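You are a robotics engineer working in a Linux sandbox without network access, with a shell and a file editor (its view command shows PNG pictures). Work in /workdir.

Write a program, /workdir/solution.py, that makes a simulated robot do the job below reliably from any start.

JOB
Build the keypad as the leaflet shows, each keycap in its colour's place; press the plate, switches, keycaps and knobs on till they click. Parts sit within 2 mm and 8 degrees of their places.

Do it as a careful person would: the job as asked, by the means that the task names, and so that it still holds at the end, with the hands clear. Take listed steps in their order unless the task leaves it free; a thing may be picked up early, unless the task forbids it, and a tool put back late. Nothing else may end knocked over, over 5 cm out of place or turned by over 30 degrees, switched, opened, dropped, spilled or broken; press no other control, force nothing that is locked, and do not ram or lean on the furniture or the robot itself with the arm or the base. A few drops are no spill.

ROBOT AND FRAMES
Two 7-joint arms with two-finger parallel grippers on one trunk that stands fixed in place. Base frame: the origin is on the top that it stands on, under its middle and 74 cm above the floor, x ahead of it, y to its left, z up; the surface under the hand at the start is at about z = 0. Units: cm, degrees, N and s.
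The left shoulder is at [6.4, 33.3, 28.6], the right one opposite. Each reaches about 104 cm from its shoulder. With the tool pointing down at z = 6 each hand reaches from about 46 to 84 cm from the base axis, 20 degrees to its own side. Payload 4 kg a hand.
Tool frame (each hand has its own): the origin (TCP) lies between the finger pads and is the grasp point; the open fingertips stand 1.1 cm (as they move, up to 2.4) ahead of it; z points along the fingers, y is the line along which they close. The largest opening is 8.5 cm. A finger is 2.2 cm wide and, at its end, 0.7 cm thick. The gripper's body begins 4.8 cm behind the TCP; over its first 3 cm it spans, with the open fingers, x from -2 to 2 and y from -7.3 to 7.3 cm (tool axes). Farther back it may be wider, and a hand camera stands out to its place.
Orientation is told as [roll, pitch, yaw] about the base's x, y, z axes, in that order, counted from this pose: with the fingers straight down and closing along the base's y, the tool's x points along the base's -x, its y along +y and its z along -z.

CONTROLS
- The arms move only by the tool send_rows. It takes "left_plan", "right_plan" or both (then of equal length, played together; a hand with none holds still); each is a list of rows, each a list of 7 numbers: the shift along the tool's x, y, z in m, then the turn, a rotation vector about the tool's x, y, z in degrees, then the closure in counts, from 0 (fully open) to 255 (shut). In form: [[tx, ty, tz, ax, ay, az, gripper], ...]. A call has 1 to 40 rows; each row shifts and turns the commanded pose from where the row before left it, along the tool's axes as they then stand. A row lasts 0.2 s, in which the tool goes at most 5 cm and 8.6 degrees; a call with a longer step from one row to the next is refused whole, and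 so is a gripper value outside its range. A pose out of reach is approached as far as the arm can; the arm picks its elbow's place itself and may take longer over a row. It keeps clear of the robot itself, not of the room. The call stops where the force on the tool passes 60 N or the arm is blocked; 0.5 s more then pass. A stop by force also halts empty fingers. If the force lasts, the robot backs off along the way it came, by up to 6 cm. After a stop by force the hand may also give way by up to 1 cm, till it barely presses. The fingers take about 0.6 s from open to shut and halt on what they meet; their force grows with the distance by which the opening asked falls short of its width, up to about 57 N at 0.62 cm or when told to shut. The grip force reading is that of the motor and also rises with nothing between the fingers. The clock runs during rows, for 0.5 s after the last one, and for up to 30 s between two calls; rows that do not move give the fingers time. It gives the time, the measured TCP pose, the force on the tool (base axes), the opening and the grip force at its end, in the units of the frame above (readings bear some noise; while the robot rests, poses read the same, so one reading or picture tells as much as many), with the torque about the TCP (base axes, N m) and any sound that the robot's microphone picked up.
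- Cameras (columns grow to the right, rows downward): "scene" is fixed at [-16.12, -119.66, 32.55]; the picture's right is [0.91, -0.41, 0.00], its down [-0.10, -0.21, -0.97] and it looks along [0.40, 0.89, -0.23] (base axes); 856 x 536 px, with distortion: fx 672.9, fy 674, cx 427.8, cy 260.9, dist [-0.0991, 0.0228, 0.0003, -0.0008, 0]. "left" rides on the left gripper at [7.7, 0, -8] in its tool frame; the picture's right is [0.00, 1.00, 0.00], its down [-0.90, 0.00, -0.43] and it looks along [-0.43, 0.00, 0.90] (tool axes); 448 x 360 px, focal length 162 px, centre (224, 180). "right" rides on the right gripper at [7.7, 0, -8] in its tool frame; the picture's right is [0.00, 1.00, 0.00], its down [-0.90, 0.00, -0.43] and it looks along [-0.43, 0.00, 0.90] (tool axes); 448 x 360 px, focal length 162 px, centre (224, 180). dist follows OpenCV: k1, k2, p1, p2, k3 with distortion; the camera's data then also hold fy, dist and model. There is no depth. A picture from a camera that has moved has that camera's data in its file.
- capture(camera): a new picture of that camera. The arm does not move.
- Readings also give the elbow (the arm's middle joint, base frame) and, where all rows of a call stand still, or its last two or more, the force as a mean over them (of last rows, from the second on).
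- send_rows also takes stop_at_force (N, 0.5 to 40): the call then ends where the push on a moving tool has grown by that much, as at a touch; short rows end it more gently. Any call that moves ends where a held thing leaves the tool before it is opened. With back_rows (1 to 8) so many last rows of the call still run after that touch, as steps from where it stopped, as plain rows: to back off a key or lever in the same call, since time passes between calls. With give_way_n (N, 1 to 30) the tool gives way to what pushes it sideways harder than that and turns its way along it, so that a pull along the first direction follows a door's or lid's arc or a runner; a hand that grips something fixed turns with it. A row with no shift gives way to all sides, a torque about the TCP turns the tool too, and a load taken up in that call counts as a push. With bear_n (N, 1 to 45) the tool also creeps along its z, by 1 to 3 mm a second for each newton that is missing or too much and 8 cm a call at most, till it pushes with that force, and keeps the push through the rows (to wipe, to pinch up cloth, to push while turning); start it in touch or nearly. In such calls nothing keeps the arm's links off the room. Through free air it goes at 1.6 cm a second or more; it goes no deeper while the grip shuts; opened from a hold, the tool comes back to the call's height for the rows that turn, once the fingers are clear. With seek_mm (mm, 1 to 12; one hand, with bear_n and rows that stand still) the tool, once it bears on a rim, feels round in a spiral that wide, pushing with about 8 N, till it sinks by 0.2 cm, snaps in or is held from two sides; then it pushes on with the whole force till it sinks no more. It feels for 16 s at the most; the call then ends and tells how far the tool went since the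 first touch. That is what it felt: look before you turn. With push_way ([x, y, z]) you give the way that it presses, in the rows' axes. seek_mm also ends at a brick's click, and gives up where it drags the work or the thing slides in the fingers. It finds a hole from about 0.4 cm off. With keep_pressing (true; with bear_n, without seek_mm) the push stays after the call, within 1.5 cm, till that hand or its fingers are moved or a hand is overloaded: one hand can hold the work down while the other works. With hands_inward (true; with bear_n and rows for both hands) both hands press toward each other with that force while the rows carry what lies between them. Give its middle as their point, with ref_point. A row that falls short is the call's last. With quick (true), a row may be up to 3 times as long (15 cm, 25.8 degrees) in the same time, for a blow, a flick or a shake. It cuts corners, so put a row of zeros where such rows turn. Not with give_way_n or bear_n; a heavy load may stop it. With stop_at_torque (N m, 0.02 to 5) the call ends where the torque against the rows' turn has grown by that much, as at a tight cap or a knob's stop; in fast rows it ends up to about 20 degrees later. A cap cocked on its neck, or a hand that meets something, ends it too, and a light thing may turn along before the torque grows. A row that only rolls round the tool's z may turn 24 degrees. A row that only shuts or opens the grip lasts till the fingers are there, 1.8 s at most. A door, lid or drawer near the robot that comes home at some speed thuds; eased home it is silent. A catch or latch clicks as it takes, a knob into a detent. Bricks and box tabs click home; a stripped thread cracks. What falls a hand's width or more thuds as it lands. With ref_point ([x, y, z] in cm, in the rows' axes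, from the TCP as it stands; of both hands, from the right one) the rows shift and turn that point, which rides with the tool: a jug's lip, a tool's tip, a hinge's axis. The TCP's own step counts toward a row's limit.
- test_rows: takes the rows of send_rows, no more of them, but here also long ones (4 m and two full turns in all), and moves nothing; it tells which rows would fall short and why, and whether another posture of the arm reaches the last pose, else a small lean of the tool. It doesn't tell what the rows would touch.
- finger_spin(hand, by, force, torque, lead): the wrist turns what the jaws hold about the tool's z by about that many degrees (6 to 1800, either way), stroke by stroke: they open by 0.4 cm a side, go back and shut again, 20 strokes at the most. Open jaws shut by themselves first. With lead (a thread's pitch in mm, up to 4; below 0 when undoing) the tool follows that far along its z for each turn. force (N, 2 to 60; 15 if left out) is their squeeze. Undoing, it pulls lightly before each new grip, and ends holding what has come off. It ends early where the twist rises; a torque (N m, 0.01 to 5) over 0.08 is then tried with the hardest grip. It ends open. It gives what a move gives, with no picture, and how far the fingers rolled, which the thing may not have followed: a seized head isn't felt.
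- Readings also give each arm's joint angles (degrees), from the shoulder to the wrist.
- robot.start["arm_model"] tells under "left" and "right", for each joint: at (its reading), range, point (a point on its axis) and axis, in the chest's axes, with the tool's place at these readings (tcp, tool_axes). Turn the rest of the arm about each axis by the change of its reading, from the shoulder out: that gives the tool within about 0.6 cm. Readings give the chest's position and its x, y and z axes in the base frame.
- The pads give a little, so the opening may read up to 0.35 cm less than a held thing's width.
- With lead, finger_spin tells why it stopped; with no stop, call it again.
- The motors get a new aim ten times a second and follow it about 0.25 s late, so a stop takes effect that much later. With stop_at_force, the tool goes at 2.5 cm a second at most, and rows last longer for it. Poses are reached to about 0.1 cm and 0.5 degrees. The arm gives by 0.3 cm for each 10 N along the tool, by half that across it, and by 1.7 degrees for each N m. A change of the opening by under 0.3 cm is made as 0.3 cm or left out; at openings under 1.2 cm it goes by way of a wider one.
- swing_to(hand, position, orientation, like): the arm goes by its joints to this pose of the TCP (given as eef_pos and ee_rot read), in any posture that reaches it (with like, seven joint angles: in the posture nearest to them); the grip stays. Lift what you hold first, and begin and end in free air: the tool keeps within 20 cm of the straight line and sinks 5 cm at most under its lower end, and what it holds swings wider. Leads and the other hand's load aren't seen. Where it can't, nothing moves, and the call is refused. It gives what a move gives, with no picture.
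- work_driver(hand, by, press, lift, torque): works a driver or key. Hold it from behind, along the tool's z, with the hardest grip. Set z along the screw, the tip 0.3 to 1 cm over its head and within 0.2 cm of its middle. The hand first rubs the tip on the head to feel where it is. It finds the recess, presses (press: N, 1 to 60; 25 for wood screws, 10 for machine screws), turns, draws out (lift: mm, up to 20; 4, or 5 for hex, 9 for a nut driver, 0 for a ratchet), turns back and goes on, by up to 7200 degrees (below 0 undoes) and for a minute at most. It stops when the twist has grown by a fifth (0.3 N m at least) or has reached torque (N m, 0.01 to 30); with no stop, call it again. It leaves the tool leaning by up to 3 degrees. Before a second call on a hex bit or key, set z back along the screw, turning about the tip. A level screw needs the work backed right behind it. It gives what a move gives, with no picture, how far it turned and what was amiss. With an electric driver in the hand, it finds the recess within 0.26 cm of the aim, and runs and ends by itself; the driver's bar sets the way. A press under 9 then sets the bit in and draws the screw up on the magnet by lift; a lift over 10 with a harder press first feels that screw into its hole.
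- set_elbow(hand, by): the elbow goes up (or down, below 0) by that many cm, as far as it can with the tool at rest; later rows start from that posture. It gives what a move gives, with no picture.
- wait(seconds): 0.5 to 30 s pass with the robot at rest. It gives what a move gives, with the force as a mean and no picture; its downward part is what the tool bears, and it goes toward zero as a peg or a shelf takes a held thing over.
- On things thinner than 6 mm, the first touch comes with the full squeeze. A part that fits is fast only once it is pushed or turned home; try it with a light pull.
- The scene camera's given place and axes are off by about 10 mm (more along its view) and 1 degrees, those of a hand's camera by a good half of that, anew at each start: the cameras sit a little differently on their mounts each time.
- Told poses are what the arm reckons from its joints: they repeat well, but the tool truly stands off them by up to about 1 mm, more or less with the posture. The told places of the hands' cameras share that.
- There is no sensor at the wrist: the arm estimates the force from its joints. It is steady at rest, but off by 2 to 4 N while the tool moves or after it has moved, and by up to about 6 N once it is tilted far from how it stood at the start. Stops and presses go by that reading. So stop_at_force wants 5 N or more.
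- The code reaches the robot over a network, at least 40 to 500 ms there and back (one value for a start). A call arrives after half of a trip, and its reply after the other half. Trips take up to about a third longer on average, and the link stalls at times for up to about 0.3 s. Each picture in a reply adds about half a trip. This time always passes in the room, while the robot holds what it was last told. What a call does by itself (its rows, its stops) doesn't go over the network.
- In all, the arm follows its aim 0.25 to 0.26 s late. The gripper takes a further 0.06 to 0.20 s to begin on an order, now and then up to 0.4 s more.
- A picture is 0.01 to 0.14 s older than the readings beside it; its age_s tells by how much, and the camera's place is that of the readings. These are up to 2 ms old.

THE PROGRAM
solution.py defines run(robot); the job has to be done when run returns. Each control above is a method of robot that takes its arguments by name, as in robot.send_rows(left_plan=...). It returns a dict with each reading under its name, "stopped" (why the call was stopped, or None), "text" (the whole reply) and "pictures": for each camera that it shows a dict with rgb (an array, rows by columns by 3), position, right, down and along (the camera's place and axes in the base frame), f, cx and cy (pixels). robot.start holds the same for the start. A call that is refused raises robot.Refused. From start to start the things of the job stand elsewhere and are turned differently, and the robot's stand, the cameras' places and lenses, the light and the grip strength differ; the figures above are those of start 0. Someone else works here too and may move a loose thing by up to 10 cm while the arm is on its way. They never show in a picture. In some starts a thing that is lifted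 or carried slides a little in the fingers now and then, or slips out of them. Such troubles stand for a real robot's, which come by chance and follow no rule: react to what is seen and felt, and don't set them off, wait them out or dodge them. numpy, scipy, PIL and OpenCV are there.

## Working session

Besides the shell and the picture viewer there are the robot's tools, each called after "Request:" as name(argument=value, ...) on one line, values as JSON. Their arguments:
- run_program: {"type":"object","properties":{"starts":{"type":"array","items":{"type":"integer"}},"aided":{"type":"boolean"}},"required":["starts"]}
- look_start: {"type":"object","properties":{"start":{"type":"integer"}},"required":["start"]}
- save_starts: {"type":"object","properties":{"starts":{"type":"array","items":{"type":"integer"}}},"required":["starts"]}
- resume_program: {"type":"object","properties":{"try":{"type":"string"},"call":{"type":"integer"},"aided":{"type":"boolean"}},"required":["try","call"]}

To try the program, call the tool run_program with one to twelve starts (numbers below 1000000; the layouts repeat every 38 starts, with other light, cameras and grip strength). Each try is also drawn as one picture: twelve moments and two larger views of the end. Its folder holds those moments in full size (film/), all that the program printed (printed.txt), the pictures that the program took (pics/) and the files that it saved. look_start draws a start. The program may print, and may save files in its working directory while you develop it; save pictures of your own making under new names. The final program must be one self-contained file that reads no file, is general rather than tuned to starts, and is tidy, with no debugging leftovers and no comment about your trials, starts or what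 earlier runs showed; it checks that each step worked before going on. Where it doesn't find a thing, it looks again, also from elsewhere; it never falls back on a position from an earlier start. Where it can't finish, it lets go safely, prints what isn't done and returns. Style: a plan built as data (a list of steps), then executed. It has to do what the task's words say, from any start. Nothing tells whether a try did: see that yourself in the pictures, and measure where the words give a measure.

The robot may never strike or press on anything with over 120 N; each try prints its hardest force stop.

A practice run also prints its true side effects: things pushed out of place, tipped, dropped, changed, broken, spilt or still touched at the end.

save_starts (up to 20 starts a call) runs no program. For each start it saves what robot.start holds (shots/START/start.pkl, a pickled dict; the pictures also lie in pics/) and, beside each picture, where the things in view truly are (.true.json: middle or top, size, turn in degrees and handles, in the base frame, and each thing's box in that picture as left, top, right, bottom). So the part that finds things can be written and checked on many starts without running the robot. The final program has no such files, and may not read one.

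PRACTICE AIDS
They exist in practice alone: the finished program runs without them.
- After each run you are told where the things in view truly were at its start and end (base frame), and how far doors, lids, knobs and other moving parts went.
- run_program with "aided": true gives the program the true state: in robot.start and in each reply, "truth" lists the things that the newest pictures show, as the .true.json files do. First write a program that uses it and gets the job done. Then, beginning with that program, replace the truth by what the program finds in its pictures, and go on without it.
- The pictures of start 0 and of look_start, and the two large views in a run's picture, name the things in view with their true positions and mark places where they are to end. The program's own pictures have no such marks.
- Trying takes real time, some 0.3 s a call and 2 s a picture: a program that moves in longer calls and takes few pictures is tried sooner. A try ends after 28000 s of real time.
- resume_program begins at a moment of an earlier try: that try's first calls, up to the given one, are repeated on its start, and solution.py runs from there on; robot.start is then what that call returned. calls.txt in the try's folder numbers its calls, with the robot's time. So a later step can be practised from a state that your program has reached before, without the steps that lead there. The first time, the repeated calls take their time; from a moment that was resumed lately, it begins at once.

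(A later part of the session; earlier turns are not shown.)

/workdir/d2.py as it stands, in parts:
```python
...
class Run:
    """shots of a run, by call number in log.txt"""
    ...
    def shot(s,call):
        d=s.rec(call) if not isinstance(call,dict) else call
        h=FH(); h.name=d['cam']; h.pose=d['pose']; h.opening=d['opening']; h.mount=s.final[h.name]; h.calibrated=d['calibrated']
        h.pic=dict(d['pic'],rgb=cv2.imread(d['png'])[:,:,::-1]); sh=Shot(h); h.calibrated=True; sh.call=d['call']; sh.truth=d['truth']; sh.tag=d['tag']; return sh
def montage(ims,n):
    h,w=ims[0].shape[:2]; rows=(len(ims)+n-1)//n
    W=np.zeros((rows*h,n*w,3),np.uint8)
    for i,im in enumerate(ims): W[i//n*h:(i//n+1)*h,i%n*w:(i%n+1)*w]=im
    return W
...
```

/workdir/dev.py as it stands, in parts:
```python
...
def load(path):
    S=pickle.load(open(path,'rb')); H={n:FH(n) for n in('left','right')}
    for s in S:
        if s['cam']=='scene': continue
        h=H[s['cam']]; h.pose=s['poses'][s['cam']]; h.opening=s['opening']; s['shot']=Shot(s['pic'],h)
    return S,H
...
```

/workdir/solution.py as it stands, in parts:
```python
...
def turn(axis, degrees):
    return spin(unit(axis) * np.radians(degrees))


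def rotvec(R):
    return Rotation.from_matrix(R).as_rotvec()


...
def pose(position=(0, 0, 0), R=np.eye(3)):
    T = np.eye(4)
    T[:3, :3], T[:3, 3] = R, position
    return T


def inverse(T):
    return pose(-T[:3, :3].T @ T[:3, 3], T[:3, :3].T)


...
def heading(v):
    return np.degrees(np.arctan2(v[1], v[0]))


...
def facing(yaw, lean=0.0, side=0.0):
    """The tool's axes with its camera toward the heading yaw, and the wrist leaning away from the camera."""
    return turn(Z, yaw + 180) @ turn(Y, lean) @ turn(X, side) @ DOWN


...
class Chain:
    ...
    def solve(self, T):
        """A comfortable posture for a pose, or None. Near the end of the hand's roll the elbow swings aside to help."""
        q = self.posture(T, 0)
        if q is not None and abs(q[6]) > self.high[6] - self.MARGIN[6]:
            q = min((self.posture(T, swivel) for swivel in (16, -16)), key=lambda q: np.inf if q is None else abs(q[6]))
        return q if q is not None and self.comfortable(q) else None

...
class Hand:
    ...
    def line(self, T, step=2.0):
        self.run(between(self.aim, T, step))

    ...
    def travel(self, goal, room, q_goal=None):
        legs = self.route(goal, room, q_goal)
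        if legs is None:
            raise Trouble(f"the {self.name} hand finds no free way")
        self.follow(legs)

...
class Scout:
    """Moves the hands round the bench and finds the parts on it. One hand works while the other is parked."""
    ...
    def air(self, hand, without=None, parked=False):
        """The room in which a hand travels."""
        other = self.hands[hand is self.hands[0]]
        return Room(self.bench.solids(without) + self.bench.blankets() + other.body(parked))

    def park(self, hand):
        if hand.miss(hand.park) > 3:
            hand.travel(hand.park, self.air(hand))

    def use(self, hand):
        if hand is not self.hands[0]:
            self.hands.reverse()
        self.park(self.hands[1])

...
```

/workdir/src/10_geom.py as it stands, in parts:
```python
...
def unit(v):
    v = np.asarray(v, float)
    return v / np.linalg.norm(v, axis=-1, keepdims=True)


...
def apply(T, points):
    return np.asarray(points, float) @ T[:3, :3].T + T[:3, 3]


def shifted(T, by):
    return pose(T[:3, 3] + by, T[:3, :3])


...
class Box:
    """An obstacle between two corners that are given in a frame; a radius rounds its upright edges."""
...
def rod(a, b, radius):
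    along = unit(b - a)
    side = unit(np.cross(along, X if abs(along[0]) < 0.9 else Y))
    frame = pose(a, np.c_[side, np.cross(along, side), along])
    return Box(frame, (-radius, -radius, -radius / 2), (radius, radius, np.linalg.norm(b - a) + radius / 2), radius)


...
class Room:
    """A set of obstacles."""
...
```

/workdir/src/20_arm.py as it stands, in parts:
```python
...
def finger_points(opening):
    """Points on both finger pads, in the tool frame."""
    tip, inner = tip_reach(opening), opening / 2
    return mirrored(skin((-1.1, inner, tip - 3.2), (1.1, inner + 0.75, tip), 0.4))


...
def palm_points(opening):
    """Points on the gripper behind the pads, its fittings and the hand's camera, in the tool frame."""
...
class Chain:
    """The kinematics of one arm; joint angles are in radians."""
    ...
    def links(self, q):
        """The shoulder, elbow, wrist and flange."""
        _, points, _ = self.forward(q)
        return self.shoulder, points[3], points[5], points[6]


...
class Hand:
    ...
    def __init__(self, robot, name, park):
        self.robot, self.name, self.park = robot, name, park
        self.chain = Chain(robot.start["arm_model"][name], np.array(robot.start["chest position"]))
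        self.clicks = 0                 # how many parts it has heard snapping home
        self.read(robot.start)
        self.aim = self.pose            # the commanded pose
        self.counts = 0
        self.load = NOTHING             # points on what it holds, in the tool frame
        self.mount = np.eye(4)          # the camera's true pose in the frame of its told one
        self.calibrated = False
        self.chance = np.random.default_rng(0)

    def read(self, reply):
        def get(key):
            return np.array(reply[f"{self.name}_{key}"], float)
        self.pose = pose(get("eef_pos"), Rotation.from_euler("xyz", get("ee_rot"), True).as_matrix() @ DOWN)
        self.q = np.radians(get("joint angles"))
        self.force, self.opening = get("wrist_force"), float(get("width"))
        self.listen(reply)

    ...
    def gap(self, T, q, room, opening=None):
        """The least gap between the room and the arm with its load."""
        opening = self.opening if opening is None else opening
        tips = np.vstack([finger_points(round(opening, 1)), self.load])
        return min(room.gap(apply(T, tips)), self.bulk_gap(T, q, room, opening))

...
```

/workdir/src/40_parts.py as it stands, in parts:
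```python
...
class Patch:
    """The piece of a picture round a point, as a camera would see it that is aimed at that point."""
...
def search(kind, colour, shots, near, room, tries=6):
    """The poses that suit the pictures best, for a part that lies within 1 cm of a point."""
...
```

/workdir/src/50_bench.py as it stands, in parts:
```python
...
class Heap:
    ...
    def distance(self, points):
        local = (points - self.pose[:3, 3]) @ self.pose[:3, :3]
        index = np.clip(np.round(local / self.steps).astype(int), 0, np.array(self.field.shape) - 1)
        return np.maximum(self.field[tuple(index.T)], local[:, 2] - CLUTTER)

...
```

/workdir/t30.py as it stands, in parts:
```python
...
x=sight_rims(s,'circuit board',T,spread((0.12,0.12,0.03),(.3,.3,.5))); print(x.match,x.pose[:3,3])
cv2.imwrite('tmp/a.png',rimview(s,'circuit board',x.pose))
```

```bash
cd /workdir && tail -n +4 runs/019_start0/log.txt | grep -v "stopped in row\|let_go\|aim_at_seat\|bear = 1.5\|inspect inspect\|take = \|fit = " | sed 's/TRUE //; s/  */ /g' | cut -c1-165 | sed -n '22,200p'
```

```text
 124 252.9 bear = 16 {} tip [ 21.69 -42.25 3.28] F [ 2.9 -0.8 15.4] w 0.00 
 125 254.7 bear = 23 {} tip [ 21.71 -42.28 3.26] F [ 3.2 -0.4 22.2] w 0.00 
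 126 256.5 bear = 31 {} tip [ 21.7 -42.28 3.23] F [ 3.7 0. 31.1] w 0.00 
 127 258.4 ! send_rows heard: snap
 127 258.4 bear = 38 {} tip [ 21.71 -42.25 3.15] F [ 3.2 0.3 37.4] w 0.00 
 129 261.6 fit =========== switch at +5.2
 134 272.4 inspect = True right [22.58 -8.39 0.92] t0 y19 err [-0.02 0.01 0.02] t0 y20.0 
 134 272.4 take left open 2.6 [22.46 -8.43 3.13] y19 l10 s0 -> [ 21.69 -37.64 5.18] y-90 l10 s0 SEAT
 139 287.2 measure = [22.67 -8.45 0.92] t0 y21 err [ 0.07 -0.05 0.02] t0 y20.0 | moved [ 0.09 -0.06 -0. 0.19 0.27 1.33] | gains [2.8 1.2] 
 141 291.5 feel = False off [-0.05 -0.06 0.02] F [ 0.8 -0.6 0.1] w 2.55 
 147 301.9 measure = [ 26.2 -37.84 6.52] t3 y-90 err [ 0. -0.04 -0.08] t0 y-88.0 | moved [ 0.02 -0.06 -0.04 -2.9 0.24 0.27] | gains [-0.9 -0.3] 
 147 301.9 sight_keypad = [ 21.72 -43.06 0.99] y0.03 match 0.91 
 150 308.5 feel = False off [-0. -0.04 0.29] F [ 1. -0.6 4.1] w 1.55 
 154 312.6 sight_keypad = [ 21.73 -43.07 1.01] y-0.01 match 0.99 
 154 312.6 measure = [ 21.77 -37.82 3.16] t3 y-92 err [ 0.07 -0.02 -0.04] t0 y-90.0 | moved [ 0.04 -0. -0. 2.56 -1.72 -2.37] | gains [3.5 2. ] 
 154 312.6 press_with_fingertips 
 158 319.0 feel = True off [ 0.06 -0.11 0.55] F [ 0.6 -0.5 2.8] w 0.00 
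 159 320.8 ! send_rows heard: snap
 159 320.8 bear = 10 {} tip [ 21.81 -38.84 4.03] F [0.1 2.3 9.2] w 0.00 
 161 323.9 fit =========== switch at +3.2
 166 331.3 inspect = True left [ 33.17 -15.65 1.92] t0 y71 err [ 0.07 -0.05 0.02] t0 y161.0 
 166 331.3 take left open 2.6 [ 33.13 -15.77 4.13] y71 l10 s0 -> [ 21.73 -39.79 5.18] y-90 l10 s0 SEAT
 171 342.2 measure = [ 33.18 -15.65 1.92] t1 y70 err [ 0.08 -0.05 0.02] t0 y161.0 | moved [ 0.01 0.01 -0. 0.78 -0.66 -0.5 ] | gains [2.1 0.7] 
 173 345.7 feel = False off [ 0.04 -0.03 -0.03] F [ 1.1 -1.9 1.5] w 2.55 
 178 356.9 measure = [ 26.25 -40.01 6.47] t1 y-89 err [ 0.05 -0.01 -0.03] t2 y2.0 | moved [ 0.02 -0.1 -0.06 -1.51 -0.44 0.42] | gains [-0.8 -0.3] 
 178 356.9 sight_keypad = [ 21.73 -43.07 0.99] y-0.01 match 0.91 
 181 363.5 feel = True off [-0.04 -0. 0.31] F [ 0.3 -1.5 2.9] w 1.55 
 185 367.2 sight_keypad = [ 21.76 -43.09 0.99] y-0.06 match 1.00 
 185 367.2 measure = [ 21.74 -39.94 3.16] t3 y-90 err [ 0.04 -0.04 -0.03] t0 y1.0 | moved [-0. -0.02 -0.01 -0.8 2.26 -0.11] | gains [1.5 2.1] 
 185 367.2 press_with_fingertips 
 192 377.3 feel = True off [ 0.01 -0.09 0.53] F [ 2.2 -1.7 1.3] w 0.00 
 193 379.2 ! send_rows heard: snap
 193 379.2 bear = 10 {} tip [ 21.81 -40.91 4.01] F [0.8 2.6 9.7] w 0.00 
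 195 382.4 fit =========== switch at +1.1
 200 390.1 inspect = True left [ 26.32 -18.2 1.92] t0 y-160 err [ 0.02 -0.1 0.02] t0 y-70.0 
 200 390.1 take left open 2.6 [ 26.35 -18.19 4.18] y-160 l15 s0 -> [ 21.76 -42.01 5.24] y-90 l15 s0 SEAT
 204 399.1 measure = [ 26.39 -18.16 1.92] t1 y-160 err [ 0.09 -0.06 0.02] t0 y-70.0 | moved [ 0.08 0.04 0. -0.6 -0.44 0.77] | gains [3.1 1.9] 
 206 402.7 feel = False off [ 0.01 -0.05 0.02] F [ 1.7 -1.8 0.9] w 2.52 
 210 409.3 measure = [ 26.26 -42.18 6.37] t2 y-90 err [ 0.07 0.02 -0.03] t3 y-2.0 | moved [ 0.03 -0.14 -0.07 -1.01 1.89 -0.21] | gains [-0.6 -0.5] 
 210 409.3 sight_keypad = [ 21.75 -43.04 1. ] y-0.04 match 0.91 
 213 415.9 feel = True off [-0.03 0.01 0.34] F [ 1.3 -0.5 2.6] w 1.55 
 217 419.4 sight_keypad = [ 21.75 -43.06 1.02] y-0.03 match 1.00 
 217 419.4 measure = [ 21.74 -42.04 3.16] t5 y-90 err [ 0.04 -0.04 -0.03] t0 y1.0 | moved [-0.02 -0.04 -0.01 -4.62 0.16 -0.27] | gains [2.3 2.1] 
 217 419.4 press_with_fingertips 
 221 425.7 feel = True off [ 0.03 -0.05 0.54] F [ 0.6 -0.2 2.3] w 0.00 
 222 427.6 ! send_rows heard: snap
 222 427.6 bear = 10 {} tip [ 21.79 -42.86 4.08] F [-0.6 3.3 9.6] w 0.00 
 224 430.7 fit =========== switch at -1.1
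 229 437.3 inspect = True left [ 18.98 -29.47 1.92] t0 y-152 err [ 0.08 -0.07 0.02] t0 y-61.0 
 229 437.3 take left open 2.6 [ 19.01 -29.46 4.18] y-152 l15 s0 -> [ 21.75 -44.08 5.24] y-90 l15 s0 SEAT
 232 446.2 measure = [ 18.97 -29.45 1.92] t1 y-151 err [ 0.07 -0.05 0.02] t0 y-61.0 | moved [-0.01 0.02 0. 0.19 1.03 0.61] | gains [2.6 1.8] 
 234 450.6 feel = False off [-0.02 -0.03 0.01] F [ 0.5 -1.6 -2.7] w 2.55 
 238 457.0 measure = [ 26.2 -44.14 6.28] t4 y-91 err [-0. 0.06 -0.22] t2 y-2.0 | moved [ 0.02 -0.12 -0.06 -0.44 3.72 -0.84] | gains [-0.7 -0.4] 
 238 457.0 sight_keypad = [ 21.76 -43.14 1.07] y-0.01 match 0.92 
 241 463.6 feel = True off [0.03 0.04 0.34] F [ 0.3 -2.4 -1.5] w 1.55 
 245 467.4 sight_keypad = [ 21.73 -43.06 1.01] y-0.10 match 1.00 
 245 467.4 measure = [ 21.69 -44.16 3.26] t5 y-87 err [-0.01 -0.06 0.06] t0 y1.0 | moved [-0.07 0.03 0.01 -1.98 4.16 2.73] | gains [2.2 2.1] 
 245 467.4 press_with_fingertips 
 249 473.8 feel = True off [ 0.06 -0.03 0.46] F [ 1. -2.3 1.3] w 0.00 
 250 475.7 ! send_rows heard: snap
 250 475.7 bear = 10 {} tip [ 21.8 -45.01 4.1 ] F [0.1 2. 9.4] w 0.00 
 252 478.7 fit =========== switch at -3.2
 257 491.0 inspect = True left [12.57 -9.39 0.76] t105 y106 err [ 0.07 -0.09 0.06] t107 y-163.0 
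 257 491.0 take left open 2.6 [13.48 -9.09 2.68] y16 l-5 s1 -> [ 30.53 -29.25 3.49] y-90 l60 s0 release 40 rest 31
 262 505.6 measure = [12.61 -9.36 0.76] t106 y-159 err [ 0.11 -0.06 0.06] t107 y-163.0 | moved [ 0.04 0.03 -0. 0.1 0.36 1.33] | gains [4.2 0.7] 
 264 510.4 feel = False off [ 0.01 -0.02 0.02] F [-0.2 -1.4 -1.3] w 2.59 
 266 513.0 lay_down [ 30.53 -30.59 1.81]
 270 528.3 feel = False off [-0.03 -0.01 0.07] F [-0.1 -0.5 1. ] w 1.55 
 277 542.3 inspect = True left [ 30.56 -30.54 1.81] t28 y90 err [ 0.06 -0.04 0.01] t31 y-89.0 
 277 542.3 take right open 2.6 [ 30.65 -31.57 3.82] y-89 l-13 s2 -> [ 21.73 -46.25 5.24] y90 l15 s0 SEAT
 283 561.5 measure = [ 30.48 -30.49 1.82] t28 y-90 err [-0.02 0.01 0.02] t31 y-89.0 | moved [-0.08 0.05 0. -0.29 -0.14 0.17] | gains [1.8 1.5] 
 285 565.5 feel = False off [ 0.02 -0.05 0.01] F [ 2.5 -0.1 0.7] w 2.55 
 290 575.4 measure = [ 26.23 -46.28 6.23] t6 y89 err [ 0.03 -0.18 -0.37] t4 y90.0 | moved [ 0.01 -0.09 -0.26 -5.64 -1.59 -0.81] | gains [2. 0.8] 
 290 575.4 sight_keypad = [ 21.67 -43.06 1.04] y-0.06 match 0.99 
 293 581.9 feel = False off [0.08 0. 0.16] F [ 2.1 -1.9 2.9] w 1.55 
 297 585.6 sight_keypad = [ 21.64 -43.04 1.02] y-0.05 match 1.00 
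 297 585.6 measure = [ 21.63 -46.2 3.21] t4 y89 err [-0.07 0. 0.01] t0 y89.0 | moved [-0.04 0.01 -0. -4.08 0.65 -0.88] | gains [2.9 2.1] 
 297 585.6 press_with_fingertips 
 301 592.1 feel = True off [ 0.02 -0.03 0.51] F [ 1. -1.4 0.7] w 0.00 
 302 593.9 ! send_rows heard: snap
 302 593.9 bear = 10 {} tip [ 21.69 -45.39 4.1 ] F [ 0.3 0.3 10. ] w 0.00 
 304 596.9 fit =========== switch at -5.2
 312 611.8 search_round search [ 13.17 -16.86 0.75]
 322 626.0 take_stock = blue[ 28 -41 1] red[ 27 -66 1] green[ 16 -50 1] purple[ 17 -46 0] orange[ 17 -74 0] yellow[ 14 -68 91] kn[ 24 -77 91] kn[32 -9 0] sw[ 8 -22 1
 322 626.0 inspect = False right [ 13.17 -16.86 0.75] t116 y-137 err [5.17 4.94 0.05] t118 y42.0 (14s)
 332 659.5 inspect = True right [ 7.95 -21.79 0.74] t115 y-139 err [-0.05 0.01 0.04] t118 y42.0 
 332 659.5 take left* open 2.9 [ 7.69 -21.94 2.74] y30 l0 s0 -> [ 28.53 -19.39 3.84] y90 l0 s0 release 115 rest 115
 337 676.9 measure = [ 8.04 -21.83 0.74] t117 y-138 err [ 0.04 -0.03 0.04] t118 y42.0 | moved [ 0.09 -0.04 -0. -1.95 0.14 0.48] | gains [4.1 1.2] 
 340 682.6 feel = False off [ 0.1 -0. 0. ] F [ 1.7 -2.3 0.5] w 2.92 
 343 686.9 lay_down [ 28.53 -19.09 1.84]
 345 692.7 feel = False off [ 0.01 0.01 -0.01] F [ 0.5 -1.2 3.6] w 1.55 
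 352 701.6 inspect = True left [ 28.83 -19.08 1.75] t107 y-89 err [0.12 0.02 0.05] t107 y91.0 
 352 701.6 take left open 2.6 [ 27.45 -19.08 3.24] y2 l62 s1 -> [ 28.53 -18.26 3.66] y90 l-5 s-0 release 40 rest 31
 356 713.2 measure = [ 28.74 -19.13 1.75] t106 y179 err [ 0.04 -0.03 0.05] t107 y91.0 | moved [-0.09 -0.04 -0. 0.13 1.11 -0.1 ] | gains [3.3 1.1] 
 358 717.1 feel = False off [ 0.11 -0.06 -0.06] F [ 1.4 -4.4 -2.2] w 2.59 
 362 722.0 lay_down [ 28.53 -19.09 1.81]
 365 733.2 feel = False off [-0.02 -0.06 0.07] F [-0.7 -0.7 1. ] w 1.55 
 372 741.7 inspect = True left [ 28.61 -19.02 1.8 ] t31 y90 err [ 0.11 -0.03 0. ] t31 y179.0 
 372 741.7 take left open 2.6 [ 28.57 -20.03 3.9 ] y-90 l-6 s-1 -> [ 21.64 -48.06 5.29] y-90 l25 s0 SEAT
 378 756.1 measure = [ 28.6 -19.02 1.8 ] t32 y-91 err [ 0.1 -0.02 0. ] t31 y179.0 | moved [-0. 0.01 0. 0.4 0.46 -0.6 ] | gains [2.6 1.7] 
 380 759.9 feel = False off [ 0. 0.03 -0.03] F [ 1.6 -1.2 1.9] w 2.55 
 384 765.3 measure = [ 26.16 -48.28 6.2 ] t7 y-92 err [ 0.06 0.02 -0.3 ] t1 y180.0 | moved [-0. 0.01 -0.3 -6.28 4.02 -2.04] | gains [1.5 0.8] 
 384 765.3 sight_keypad = [ 21.75 -43.04 1.05] y-0.03 match 0.95 
 387 772.1 feel = False off [-0.05 0.05 0.08] F [ 0.1 -1. 1.5] w 1.55 
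 391 775.6 sight_keypad = [ 21.73 -43.07 1.04] y-0.05 match 1.00 
 391 775.6 measure = [ 21.67 -48.32 3.21] t5 y-90 err [-0.03 -0.02 0.01] t0 y-180.0 | moved [-0.08 -0.04 -0.01 2.5 4.35 0.52] | gains [2.8 2. ] 
 391 775.6 press_with_fingertips 
 395 782.3 feel = True off [-0.05 -0.05 0.55] F [0.9 0.3 0.2] w 0.00 
 396 784.2 ! send_rows heard: snap
 396 784.2 bear = 10 {} tip [ 21.68 -49.16 4.28] F [-0.8 6. 10. ] w 0.00 
 398 787.3 fit =========== green keycap at +5.2
 404 797.2 inspect = True left [ 16.58 -49.75 1.55] t0 y23 err [ 0.08 -0.05 -0.06] t0 y-68.0 
 404 797.2 take right open 2.9 [ 17.15 -49.51 3.76] y-157 l30 s0 -> [ 21.74 -38.43 6.29] y90 l30 s0 SEAT
 413 822.1 measure = [ 16.51 -49.74 1.55] t1 y-158 err [ 0.01 -0.04 -0.06] t0 y-68.0 | moved [-0.07 0.01 -0. 0.77 -0.3 -0.82] | gains [3.6 2.6] 
 415 826.1 feel = False off [-0.08 0.04 0.06] F [ 0.8 -2.3 -0.5] w 2.89 
 424 845.3 measure = [ 26.24 -37.83 6.05] t2 y89 err [ 0.04 -0.03 -0.06] t1 y180.0 | moved [-0.01 -0.01 -0. -1.89 -0.55 -0.43] | gains [3. 2.1] 
 424 845.3 sight_keypad = [ 21.7 -43.07 1.14] y-0.15 match 1.00 
 427 850.8 feel = False off [-0. -0.04 0.05] F [ 0.3 -0.2 3.2] w 1.81 
 428 852.7 bear = 10 {} tip [ 21.71 -37.22 4.36] F [ 0.4 -1. 9.6] w 1.81 
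 429 854.5 ! send_rows heard: snap
 429 854.5 bear = 16 {} tip [ 21.69 -37.22 4.26] F [ 1.4 -1.1 15.9] w 1.81 
 434 859.7 sight_keypad = [ 21.66 -43.08 1.06] y0.01 match 1.00 
 434 859.7 measure = [ 21.66 -37.82 4.22] t9 y90 err [-0.04 -0.02 0.11] t0 y-179.0 | moved [-0.05 0. -0. 1.9 9.03 -0.15] | gains [4.2 3. ] 
 434 859.7 fit =========== yellow keycap at +3.2
 440 871.9 inspect = True right [ 14.18 -68.04 0.89] t92 y-73 err [-0.01 -0.04 -0.01] t93 y16.0 
 440 871.9 take right open 2.9 [ 13.67 -68.14 2.71] y-163 l-2 s-2 -> [ 18.52 -62.71 3.51] y90 l50 s0 release 40 rest 0
 446 887.8 measure = [ 14.26 -68.04 0.89] t91 y-43 err [ 0.07 -0.04 -0.01] t93 y16.0 | moved [ 0.08 0. 0. 0.24 1.24 -4.31] | gains [3.4 2.7] 
 448 892.4 feel = False off [-0.05 -0.06 -0.04] F [-0.1 -0.2 0.9] w 2.89 
 450 895.3 lay_down [ 18.52 -61.59 1.99]
 455 912.6 feel = False off [ 0.03 -0.04 0.03] F [ 0.9 0.5 -1.3] w 1.81 
 463 924.8 inspect = True right [ 18.47 -62.25 1.55] t0 y90 err [-0.03 -0.05 -0.06] t0 y90.0 
 463 924.8 take right open 2.9 [ 18.47 -62.67 3.81] y90 l25 s0 -> [ 21.66 -40.36 6.34] y90 l25 s0 SEAT
 466 929.7 measure = [ 18.46 -62.25 1.55] t0 y91 err [-0.04 -0.05 -0.06] t0 y90.0 | moved [-0.01 -0. 0. -0.14 -0.15 0.56] | gains [3.2 2.9] 
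 468 933.7 feel = False off [ 0. 0.01 -0.07] F [-0.3 -2.1 0.8] w 2.89 
 473 941.6 measure = [ 26.11 -39.9 6.08] t2 y90 err [ 0.01 -0. -0.03] t1 y90.0 | moved [-0.01 -0.03 0. 1.76 -0.86 -0.61] | gains [1.2 2.3] 
 473 941.6 sight_keypad = [ 21.74 -43.12 1.17] y-0.01 match 1.00 
 476 947.2 feel = False off [-0.04 -0. 0.04] F [ 0.4 -0.1 1.3] w 1.81 
 477 949.1 bear = 10 {} tip [ 21.69 -39.33 4.17] F [ 0.2 -0.5 9.2] w 1.81 
 478 950.9 ! send_rows heard: snap
 478 950.9 bear = 16 {} tip [ 21.69 -39.3 4.07] F [ 2.4 2.4 13.7] w 1.81 
 483 956.0 sight_keypad = [ 21.7 -43.11 1.1 ] y-0.03 match 1.00 
 483 956.0 measure = [ 21.71 -39.98 4.26] t5 y90 err [0.01 0.02 0.15] t0 y90.0 | moved [-0.04 -0.01 0. -4.72 0.17 0.43] | gains [3.9 2.7] 
 483 956.0 fit =========== red keycap at +1.1
 488 965.6 inspect = True right [ 27.18 -66.45 1.55] t0 y144 err [-0.02 -0.05 -0.06] t0 y-36.0 
 488 965.6 take right open 2.9 [ 27.45 -66.64 3.79] y144 l20 s0 -> [ 21.7 -42.39 6.32] y90 l20 s0 SEAT
 497 986.5 measure = [ 27.17 -66.45 1.55] t1 y144 err [-0.03 -0.05 -0.06] t0 y-36.0 | moved [-0.01 0. -0. -0.57 -0.48 -0.4 ] | gains [5.2 2.8] 
 499 990.6 feel = False off [-0.01 0.05 -0.04] F [ 0.6 -0.3 -1.4] w 2.85 
 508 1011.7 measure = [ 26.18 -42.1 5.74] t1 y90 err [-0.02 -0.1 -0.27] t1 y-90.0 | moved [-0. -0.08 -0.28 1.54 -0.26 -0.17] | gains [2.5 2.3] 
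 508 1011.7 sight_keypad = [ 21.72 -43.13 1.08] y-0.05 match 0.94 
 513 1019.7 feel = False off [-0.02 -0.04 -0.01] F [ 0.6 -1.2 1. ] w 1.81 
 514 1021.6 bear = 10 {} tip [ 21.75 -41.51 4.12] F [-0.9 -2.9 9.3] w 1.81 
 515 1023.4 ! send_rows heard: snap
 515 1023.4 bear = 16 {} tip [ 21.73 -41.53 4.01] F [-0.5 -2.6 16.5] w 1.81 
 520 1028.6 sight_keypad = [ 21.73 -43.1 1.06] y-0.06 match 1.00 
 520 1028.6 measure = [ 21.73 -41.96 4.12] t6 y91 err [0.03 0.04 0.01] t0 y-90.0 | moved [ 0.01 0.12 -0.04 5.54 1.53 0.98] | gains [4.2 2.1] 
 520 1028.6 fit =========== blue keycap at -1.1
 525 1035.0 inspect = True right [ 28.25 -41.06 1.55] t0 y70 err [-0.05 -0.06 -0.06] t0 y159.0 
 525 1035.0 take right open 2.9 [ 28.36 -41.1 3.68] y160 l5 s0 -> [ 31.52 -44.25 3.78] y90 l20 s-0 release 15 rest 0
 528 1048.7 measure = [ 28.28 -41.07 1.55] t1 y160 err [-0.02 -0.07 -0.06] t0 y159.0 | moved [ 0.02 -0.01 0. -0.37 -0.82 -0.15] | gains [4.8 2.6] 
 530 1052.5 feel = False off [ 0.01 0.03 -0.06] F [ 1.4 -0.6 -0.6] w 2.85 
 532 1055.2 lay_down [ 31.52 -43.59 1.76]
 534 1062.7 feel = True off [-0.04 0.04 0.04] F [ 0.3 -0.5 -0.5] w 1.81 
 541 1072.2 inspect = True right [ 31.55 -43.5 1.55] t0 y3 err [ 0.05 0. -0.06] t0 y92.0 
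 541 1072.2 take right open 2.9 [ 31.56 -43.83 3.79] y93 l20 s0 -> [ 21.73 -44.49 6.32] y90 l20 s0 SEAT
 544 1078.7 measure = [ 31.55 -43.46 1.55] t1 y92 err [ 0.05 0.04 -0.06] t0 y92.0 | moved [-0. 0.03 -0. -0.82 0.33 -0.73] | gains [5. 2.5] 
 547 1084.1 feel = False off [ 0.05 0.01 -0.04] F [ 0. -1.7 -0.7] w 2.89 
 551 1087.8 measure = [ 26.23 -44.27 5.87] t1 y90 err [ 0.03 -0.07 -0.14] t1 y90.0 | moved [-0. -0.13 -0.16 -0.53 0.03 -0.09] | gains [2.6 2.2] 
 551 1087.8 sight_keypad = [ 21.71 -43.12 1.06] y-0.02 match 1.00 
 554 1093.6 feel = False off [-0.01 -0.06 0.01] F [ 1.6 -1.1 1.7] w 1.81 
 555 1095.4 bear = 10 {} tip [ 21.71 -43.6 4.14] F [ 1.6 -0.5 9.6] w 1.81 
 556 1097.2 bear = 16 {} tip [ 21.71 -43.62 4.13] F [ 1.6 -0.5 15.6] w 1.81 
 557 1099.1 ! send_rows heard: snap
 557 1099.1 bear = 23 {} tip [ 21.72 -43.6 4.03] F [ 1.5 0.6 22.3] w 1.81 
 562 1104.4 sight_keypad = [ 21.7 -43.08 1.03] y-0.11 match 1.00 
 562 1104.4 measure = [ 21.71 -44.08 4.12] t4 y91 err [0.01 0.02 0.01] t0 y90.0 | moved [-0.01 0.09 -0.03 3.69 1.54 0.67] | gains [4.6 2.6] 
 562 1104.4 fit =========== purple keycap at -3.2
 572 1128.3 inspect = True right [ 16.58 -45.65 1.55] t0 y71 err [-0.02 -0.05 -0.06] t0 y161.0 
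 572 1128.3 take right open 2.9 [ 16.3 -46.44 3.81] y71 l25 s0 -> [ 21.69 -47.06 6.34] y90 l25 s0 SEAT
 580 1151.0 measure = [ 16.57 -45.66 1.55] t1 y71 err [-0.03 -0.07 -0.06] t0 y161.0 | moved [-0. -0.01 0. -1.09 0.29 0.15] | gains [3.5 2.9] 
```

```bash
cd /workdir && cat > t31.py <<'E'
exec(open('d2.py').read())
r=Run('019_start23')
ims=[]
for c in (145,154,188,209,229,236):
    s=r.shot(c); tip=apply(s.tool,Z*2.3) if c not in(154,236) else np.array([21.7,-37.7 if c==154 else -39.8,3.2])
    p=Patch(s,tip,80); im=cv2.resize((p.rgb[:,:,::-1]*(.6+.4*p.free[...,None])*255).astype(np.uint8),None,fx=5,fy=5,interpolation=cv2.INTER_CUBIC)
    cv2.putText(im,str(c),(5,20),0,.6,(255,255,0)); ims.append(im)
cv2.imwrite('tmp/a.png',montage(ims,3))
E
./py t31.py
```

```text
(no output)
```

View /workdir/tmp/a.png

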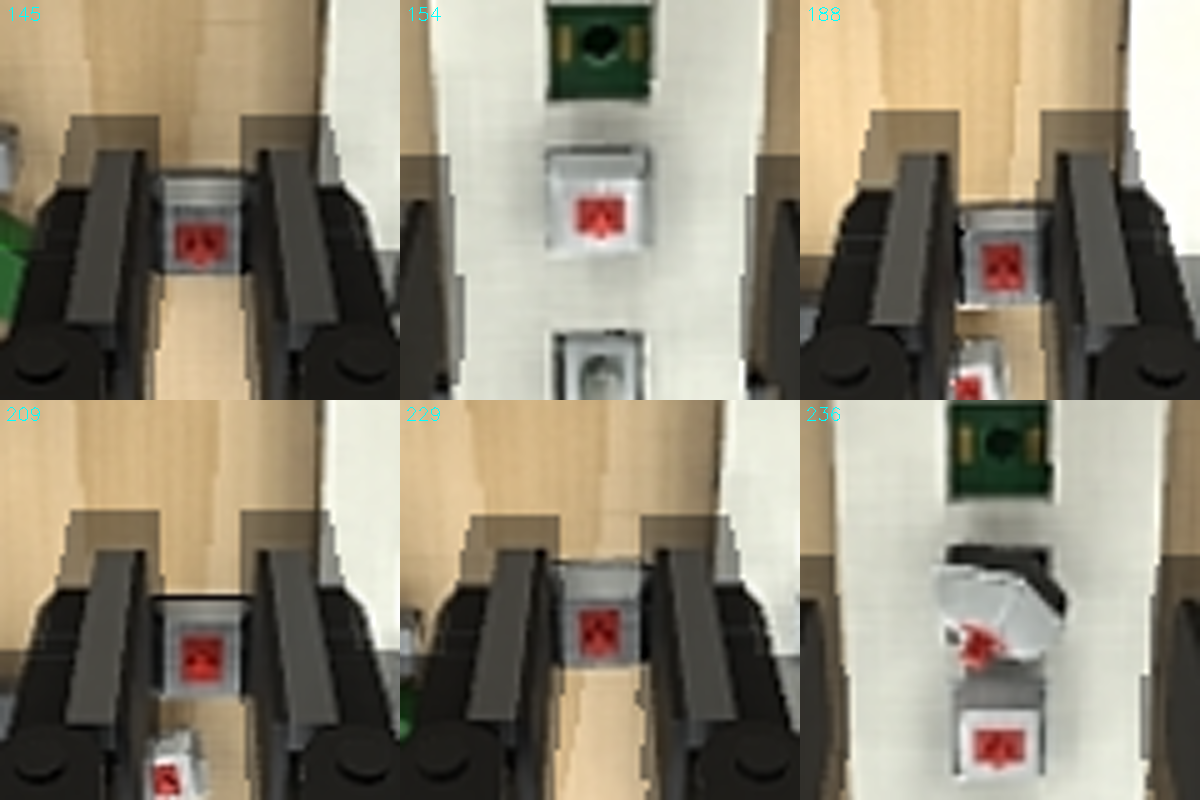

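```bash
cd /workdir && cat > src/x6.py <<'E'

import pickle
def run(robot):
    sc = Scout(robot); rng = np.random.default_rng(0); out = []
    for hand in sc.hands:
        x, y, z = hand.aim[:3, 3]
        hand.line(pose((min(x, 33), y, max(z, 26)), hand.aim[:3, :3]), 3.0)
    R, L = sc.hands
    sc.park(R)
    base = np.array([6.4, -33.3, 0])
    def rows(A, Ts, counts):
        r = []
        for T in Ts:
            m = inverse(A) @ T; A = T
            r.append([*map(float, np.r_[m[:3, 3] / 100, np.degrees(rotvec(m[:3, :3]))]), counts])
        return r
    for hand, start, N in ((L, pose((25, -25, 24), facing(-90, 10)), 130), (L, pose((25, -22, 24), facing(170, 10)), 60), (L, pose((25, -22, 24), facing(20, 0)), 60), (R, pose((25, -60, 24), facing(0, 0)), 60), (R, pose((25, -10, 24), facing(0, 0)), 60)):
        if hand is R and sc.hands[0] is not R: sc.use(R)
        else: sc.use(hand)
        hand.travel(start, sc.air(hand))
        k = 0
        for _ in range(20000):
            if k >= N: break
            Rm = facing(heading(start[:3, 0]) + rng.uniform(-60, 60), rng.uniform(-25, 45), rng.uniform(-15, 15))
            a = rng.uniform(-80, 140) if hand is L else heading(start[:3, 3] - base) + rng.uniform(-70, 70)
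            u = turn(Z, a) @ X; z = rng.uniform(2, 16)
            A, B = pose(base + 24 * u + z * Z, Rm), pose(base + 4 * u + z * Z, Rm)
            if hand.chain.solve(A) is None: continue
            counts = int(rng.choice([0, 180]))
            try: r = robot.test_rows(**{hand.name + '_plan': rows(hand.aim, [A, B], counts)})
            except robot.Refused as e: print(e); continue
            out.append((hand.name, A, B, counts, r['text'], hand.q, hand.aim)); k += 1
            if len(out) < 3: print(r['text'][:700])
    pickle.dump(out, open('probe.pkl', 'wb'))
E
cat src/[0-9][0-9]_*.py src/x6.py > solution.py
```

```text
(no output)
```

Request:
run_program(starts=[23], aided=true)

```text
start 23: the program ran to its end; ended at 132 s after 386 calls; force stops 0; side effects: none; picture: runs/020_start23/film.png
truly, at the start (base frame, cm): keypad circuit board middle [31.3, -30.4, 3.5], turned -90.0 degrees; switch plate middle [31.3, -55.6, 2.5], turned -90.0 degrees; key switch middle [36.2, -14.9, 0.9], turned 157.0 degrees; key switch middle [26.2, -48.5, 1.9], turned -94.0 degrees; key switch middle [18.5, -56.5, 1.9], turned 3.0 degrees; key switch middle [26.9, -35.7, 1.9], turned 100.0 degrees; key switch middle [15.0, -9.1, 0.9], turned -117.0 degrees; key switch middle [16.5, -40.2, 1.9], turned -114.0 degrees; square keycap middle [30.3, -34.4, 1.6], turned 55.0 degrees; square keycap middle [20.9, -74.7, 1.6], turned -12.0 degrees; square keycap middle [34.4, -74.3, 1.6], turned 78.0 degrees; square keycap middle [36.2, -69.9, 0.6], turned 113.0 degrees; square keycap middle [23.3, -68.6, 1.6], turned 36.0 degrees; square keycap middle [14.9, -74.6, 0.6], turned -173.0 degrees; encoder knob middle [16.4, -20.8, 1.9], turned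 -47.0 degrees; encoder knob middle [29.2, -72.4, 1.9], turned -110.0 degrees
truly, at the end (base frame, cm): keypad circuit board middle [31.3, -30.4, 3.5], turned -90.0 degrees; switch plate middle [31.3, -55.6, 2.5], turned -90.0 degrees; key switch middle [36.2, -14.9, 0.9], turned 157.0 degrees; key switch middle [26.2, -48.5, 1.9], turned -94.0 degrees; key switch middle [18.5, -56.5, 1.9], turned 3.0 degrees; key switch middle [26.9, -35.7, 1.9], turned 100.0 degrees; key switch middle [15.0, -9.1, 0.9], turned -117.0 degrees; key switch middle [16.5, -40.2, 1.9], turned -114.0 degrees; square keycap middle [30.3, -34.4, 1.6], turned 55.0 degrees; square keycap middle [20.9, -74.7, 1.6], turned -12.0 degrees; square keycap middle [34.4, -74.3, 1.6], turned 78.0 degrees; square keycap middle [36.2, -69.9, 0.6], turned 113.0 degrees; square keycap middle [23.3, -68.6, 1.6], turned 36.0 degrees; encoder knob middle [16.4, -20.8, 1.9], turned -47.0 degrees; encoder knob middle [29.2, -72.4, 1.9], turned -110.0 degrees; badge tin middle [27.0, -3.0, 0.9], turned -100.0 degrees
left hand would fall short: row 2 (row 2: the arm would meet the robot's body; short by 8.7 cm and 0.0 degrees; no clear posture reaches the last pose from here)
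left hand would fall short: row 2 (row 2: the arm would meet the other arm; short by 13.0 cm and 0.0 degrees; no clear posture reaches the last pose from here)
```

```bash
cd /workdir && cat > t32.py <<'E'
exec(open('d2.py').read())
import re,collections
O=pickle.load(open('runs/020_start23/probe.pkl','rb')); st=pickle.load(open('shots/23/start.pkl','rb'))
C={n:Chain(st['arm_model'][n],np.array(st['chest position'])) for n in('left','right')}
print(collections.Counter((o[0],re.sub(r'[\d.]+ (cm|deg)','#',o[4])[20:110].split(';')[0]) for o in O).most_common(12))
base=Box(pose((6.4,-33.3,0)),(-5,-5,0),(5,5,34),5)
D=[]
for n,A,B,counts,text,q,aim in O:
    m=re.search(r"short: row 2 \(row 2: the arm would meet (.*?); short by ([\d.]+) cm and ([\d.]+)",text)
    if not m: continue
    T=shifted(B,unit(A[:3,3]-B[:3,3])*float(m[2])); op=round(8.5*(1-counts/255),1)
    P=np.vstack([palm_points(op),finger_points(op)]); d=base.distance(apply(T,P)); i=d.argmin()
    D.append((n,m[1],counts,T,d[i],P[i],apply(T,P[i]),apply(inverse(T),np.r_[6.4,-33.3,apply(T,P[i])[2]])))
pickle.dump(D,open('tmp/probe.pkl','wb'))
for key in sorted({d[:3] for d in D}):
    g=np.array([d[4] for d in D if d[:3]==key]); print(key,len(g),np.percentile(g,[0,10,50,90,100]))
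for d in [d for d in D if d[0]=='left' and 'body' in d[1]][:45]: print(d[2],'gap %.1f'%d[4],d[5].round(1),d[6].round(1),d[7].round(1))
E
./py t32.py
```

```text
[(('left', " short: row 2 (row 2: the arm would meet the robot's body"), 108), (('right', 'l short: row 2 (row 2: joint 4 at its end (1 is at the shoulder)'), 95), (('left', ' short: row 2 (row 2: the arm would meet the other arm'), 93), (('left', " short: row 1, 2 (row 1: the arm would meet the robot's body"), 26), (('left', ' short: row 1, 2 (row 1: the arm would meet the other arm'), 22), (('right', "l short: row 2 (row 2: the arm would meet the robot's body"), 17), (('right', "l short: row 1, 2 (row 1: the arm would meet the robot's body"), 4), (('right', 'l short: row 2 (row 2: joint 4, 7 at its end (1 is at the shoulder)'), 2), (('left', ' short: row 2 (row 2: joint 6 at its end (1 is at the shoulder)'), 1), (('right', 'l short: row 2 (row 2: joint 1, 4 at its end (1 is at the shoulder)'), 1), (('right', 'l short: row 1, 2 (row 1: joint 4 at its end (1 is at the shoulder)'), 1)]
('left', 'the other arm', 0) 40 [-1.   -0.24  0.57  2.39  4.24]
('left', 'the other arm', 180) 53 [-0.79 -0.46  0.55  4.23  8.83]
('left', "the robot's body", 0) 51 [-0.94 -0.47  0.44  0.64  0.87]
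('left', "the robot's body", 180) 57 [-0.83 -0.19  0.77  1.95  2.78]
('right', "the robot's body", 0) 12 [-0.01  0.54  0.62  0.82  1.52]
('right', "the robot's body", 180) 5 [1.8  1.95 2.25 2.31 2.34]
0 gap 0.8 [-1.4  7.2 -3.6] [  9.8 -28.6  18.9] [-0.9 12.9 -2.8]
0 gap -0.7 [ 9.8 -1.4 -7.3] [  9.4 -30.2  17.7] [13.8 -1.5 -5.7]
180 gap 2.8 [ 1.4  6.4 -6.4] [  6.1 -25.5  14.4] [ 5.5 12.6 -4.2]
0 gap 0.5 [ 1.1 -5.   1. ] [  9.  -28.5   9.9] [ 5.5 -7.   3.7]
0 gap 0.8 [-1.4  7.2 -3.6] [ 12.1 -33.9   7.3] [-1.2 13.  -3.2]
180 gap 0.4 [  9.8   1.4 -10.6] [  9.3 -28.8  17. ] [ 15.    1.2 -12.1]
180 gap 1.7 [-1.4  6.4 -6.4] [  9.8 -27.5  20.5] [-0.9 13.  -6.2]
180 gap 1.2 [ 0.   6.4 -7.3] [ 12.2 -35.7  19.1] [-0.3 12.5 -8.2]
180 gap 0.0 [  7.6  -3.3 -17. ] [  8.5 -28.8  18.4] [ 12.4  -3.7 -18.3]
180 gap -0.1 [ 9.8  1.4 -7.3] [ 10.1 -30.1  16.6] [12.9  4.2 -4.7]
180 gap 1.0 [ 1.4  6.4 -7.3] [ 10.7 -29.    9.9] [ 5.2 11.  -7.5]
0 gap 0.6 [-1.4  6.7 -9.2] [ 12.  -32.9  10.5] [ -3.3  11.7 -10.8]
180 gap 0.9 [  7.6   5.  -17. ] [ 12.1 -31.6  20.5] [  9.2  10.7 -17.2]
0 gap 0.6 [ 1.4  7.2 -3.6] [ 11.4 -30.9  20.2] [ 3.  12.5 -3.1]
0 gap 0.2 [ 9.8  1.4 -7.3] [ 11.3 -31.8  25.5] [12.9  3.8 -4. ]
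0 gap 0.6 [1.1 5.  1. ] [  9.1 -28.4   8.5] [5.  5.2 5. ]
180 gap 1.4 [-1.4  6.4 -6.4] [ 12.7 -34.4  15.7] [-5.9 10.9 -6. ]
180 gap 0.4 [ 9.8  1.4 -9.5] [ 11.  -30.5  17.4] [15.1  2.3 -9.5]
180 gap 2.4 [ 1.4  6.4 -6.4] [ 13.5 -31.2  11.8] [ 2.7 13.1 -3.8]
0 gap -0.7 [ 9.8  1.4 -7.3] [  9.9 -30.8  14.8] [12.6  4.3 -5.9]
180 gap 1.2 [  7.6   5.  -17. ] [  7.7 -27.3  28.8] [  9.1  11.  -16.8]
0 gap 0.6 [1.1 5.  1. ] [ 12.  -33.2   5.8] [3.2 9.8 3. ]
0 gap -0.1 [  7.6   5.  -17. ] [ 10.8 -31.2  19.6] [ 12.3   6.2 -17. ]
0 gap 0.4 [ 1.4  7.  -6.1] [  6.8 -27.9  16.6] [ 6.1  9.7 -6.4]
180 gap 1.7 [ 1.4  6.4 -6.4] [  9.7 -27.4  15.9] [ 3.5 12.8 -6. ]
0 gap -0.6 [ 9.8  1.4 -7.3] [  8.8 -29.7  15. ] [13.9  1.  -5.9]
0 gap 0.3 [  9.8   1.4 -10.6] [ 10.9 -30.5  18.9] [ 14.2   4.2 -11.2]
0 gap -0.4 [ 9.8  1.4 -7.3] [ 11.  -32.8  17.7] [11.5  5.5 -6.3]
180 gap 1.1 [-1.4  6.4 -7.3] [ 11.5 -36.7  11.9] [-3.8 11.8 -8.6]
0 gap 0.3 [  9.8  -1.4 -10.6] [  3.5 -28.9  14.6] [ 14.2  -4.  -11.9]
180 gap 0.4 [  9.8  -1.4 -10.6] [  9.2 -28.6  15.5] [ 15.   -1.4 -12. ]
0 gap 0.5 [ 1.4  7.2 -3.6] [ 11.9 -33.7  19.5] [ 2.4 12.5 -2.1]
0 gap -0.1 [ 9.8 -1.4 -7.3] [  3.1 -29.6  13.3] [12.5 -5.5 -6.8]
0 gap 0.4 [  7.6  -5.  -14.2] [  5.  -28.1  24.2] [  9.6 -10.  -14.1]
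0 gap 0.6 [-1.4  7.2 -3.6] [ 11.8 -31.8  18.9] [-2.9 12.5 -2.4]
180 gap -0.8 [ 9.8  0.5 -7.3] [  9.6 -30.7  15.5] [13.5  0.  -5.5]
0 gap 0.5 [1.1 5.  1. ] [  5.2 -28.   15.2] [5.9 7.2 2.6]
0 gap 0.4 [-2.   5.6 -2.8] [ 11.8 -34.1   8.5] [-6.9  7.9 -2.6]
180 gap 0.2 [ 9.8 -1.4 -7.3] [  3.1 -29.3  14.8] [11.3 -6.3 -7.1]
180 gap 0.3 [  9.8  -1.4 -10.6] [  4.1 -28.5  16.5] [ 14.4  -3.9 -11.1]
180 gap 0.1 [  6.3   5.  -14.2] [ 11.3 -32.   19.6] [  6.6  10.  -13.6]
180 gap -0.7 [1.1 2.  2.4] [  7.6 -29.2   4.1] [4.1 2.1 5.4]
180 gap 1.1 [  7.6  -5.  -14.2] [  4.9 -27.4  25. ] [  9.4 -10.7 -12.8]
180 gap 0.1 [  7.6  -3.3 -17. ] [  5.9 -28.2  23.8] [ 12.6  -3.6 -18.1]
0 gap 0.9 [ 1.4 -7.2 -3.6] [  4.6 -27.7  18.2] [  2.8 -12.9  -2.8]
```

```bash
cd /workdir && cat > t33.py <<'E'
exec(open('d2.py').read())
D=pickle.load(open('tmp/probe.pkl','rb')); st=pickle.load(open('shots/23/start.pkl','rb'))
C={n:Chain(st['arm_model'][n],np.array(st['chest position'])) for n in('left','right')}
base=Box(pose((6.4,-33.3,0)),(-5,-5,0),(5,5,34),5)
P=np.vstack([palm_points(8.5),finger_points(8.5)])
for T in (pose((16.35,-40.35,6.85),facing(-114,10)),pose((16.54,-39.97,5.65),facing(-114,10)),pose((16.68,-39.71,5.8),facing(-113,30))):
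    print(base.distance(apply(T,P)).min(),base.distance(apply(T,palm_points(2.6))).min())
park=pose((14,-68,26),facing(0)); J=C['right'].links(C['right'].solve(park))
room=Room([base]+[rod(a,b,5) for a,b in zip(J,J[1:])])
G={}
for n,what,counts,T,*_ in D:
    R=room if n=='left' else Room([base]); d=R.distance(apply(T,P),10); q=C[n].solve(T)
    a=9
    if q is not None and n=='left':
        s,e,w,f=C[n].links(q); a=R.gap(np.vstack([np.linspace(e,w,10),np.linspace(w,f,7)]),15)-5
    G.setdefault((n,what,counts),[]).append((min(d.min(),a),a,P[d.argmin()],apply(T,P[d.argmin()])))
for k,v in G.items():
    print(k,np.percentile([x[0] for x in v],[0,10,50,75,90,100]))
    for x in sorted(v,key=lambda x:-x[0])[:4]: print('    %.1f %.1f'%x[:2],x[2].round(1),x[3].round(1))
E
./py t33.py
```

```text
-0.2571185396754059 0.5915653084912016
-0.2435677338662261 0.6345824466945089
-0.2520154753049111 0.602186245174237
('left', "the robot's body", 0) [-0.94 -0.47  0.44  0.57  0.64  0.87]
    0.9 4.2 [ 1.4 -7.2 -3.6] [  4.6 -27.7  18.2]
    0.8 4.2 [-1.4  7.2 -3.6] [  9.8 -28.6  18.9]
    0.8 4.7 [-1.4  7.2 -3.6] [ 12.1 -33.9   7.3]
    0.7 2.1 [-1.4  7.2 -4.5] [  3.6 -28.3   7.3]
('left', 'the other arm', 180) [-3.03 -0.82 -0.02  0.52  0.83  1.67]
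    1.7 1.7 [ -3.8   4.2 -14.2] [ 20.  -35.7  13.3]
    1.5 1.5 [-1.4  6.7 -9.2] [ 15.2 -32.4  10.3]
    1.3 1.3 [  7.6   5.  -17. ] [ 14.2 -33.7  15.1]
    1.0 6.0 [ 9.8  1.4 -7.3] [ 11.7 -30.5  23.2]
('left', "the robot's body", 180) [-0.99 -0.28  0.47  0.66  0.78  1.28]
    1.3 5.8 [ 1.4  7.2 -3.6] [  6.4 -27.   11.8]
    1.1 4.3 [-1.4  7.2 -4.5] [  9.5 -28.1  18.4]
    0.9 3.1 [ 0.   7.2 -4.5] [ 10.5 -29.1  17.1]
    0.8 2.2 [ 0.  -7.2 -4.5] [  3.4 -28.3  16.3]
('left', 'the other arm', 0) [-1.33 -0.5   0.37  0.59  0.91  2.06]
    2.1 9.0 [ -3.8  -4.2 -14.2] [ 11.3 -28.2  25.4]
    1.3 9.0 [ -3.8  -4.2 -14.2] [ 11.2 -29.3  17.4]
    1.0 1.9 [-5.5  0.7 -8. ] [ 11.4 -30.   21.8]
    0.9 1.6 [  3.8  -5.  -17. ] [  1.6 -28.7  27.4]
('right', "the robot's body", 0) [-0.01  0.54  0.62  0.7   0.82  1.52]
    1.5 9.0 [1.1 5.  1. ] [  7.5 -26.9  14.4]
    0.8 9.0 [ 9.8 -1.4 -7.3] [  9.6 -38.2  26.2]
    0.7 9.0 [ 1.1 -5.   1. ] [  8.  -38.8   6.8]
    0.7 9.0 [ 1.4  7.2 -3.6] [  8.5 -28.   17.5]
('right', "the robot's body", 180) [0.51 0.52 0.54 0.55 0.67 0.75]
    0.8 9.0 [-1.4 -7.2 -3.6] [  7.1 -39.   18.1]
    0.6 9.0 [ 1.4 -7.2 -3.6] [  2.8 -37.5  18.9]
    0.5 9.0 [ 1.4  7.2 -3.6] [  2.1 -29.9  14. ]
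    0.5 9.0 [ 1.4 -7.2 -3.6] [  7.6 -38.7  19.9]
```

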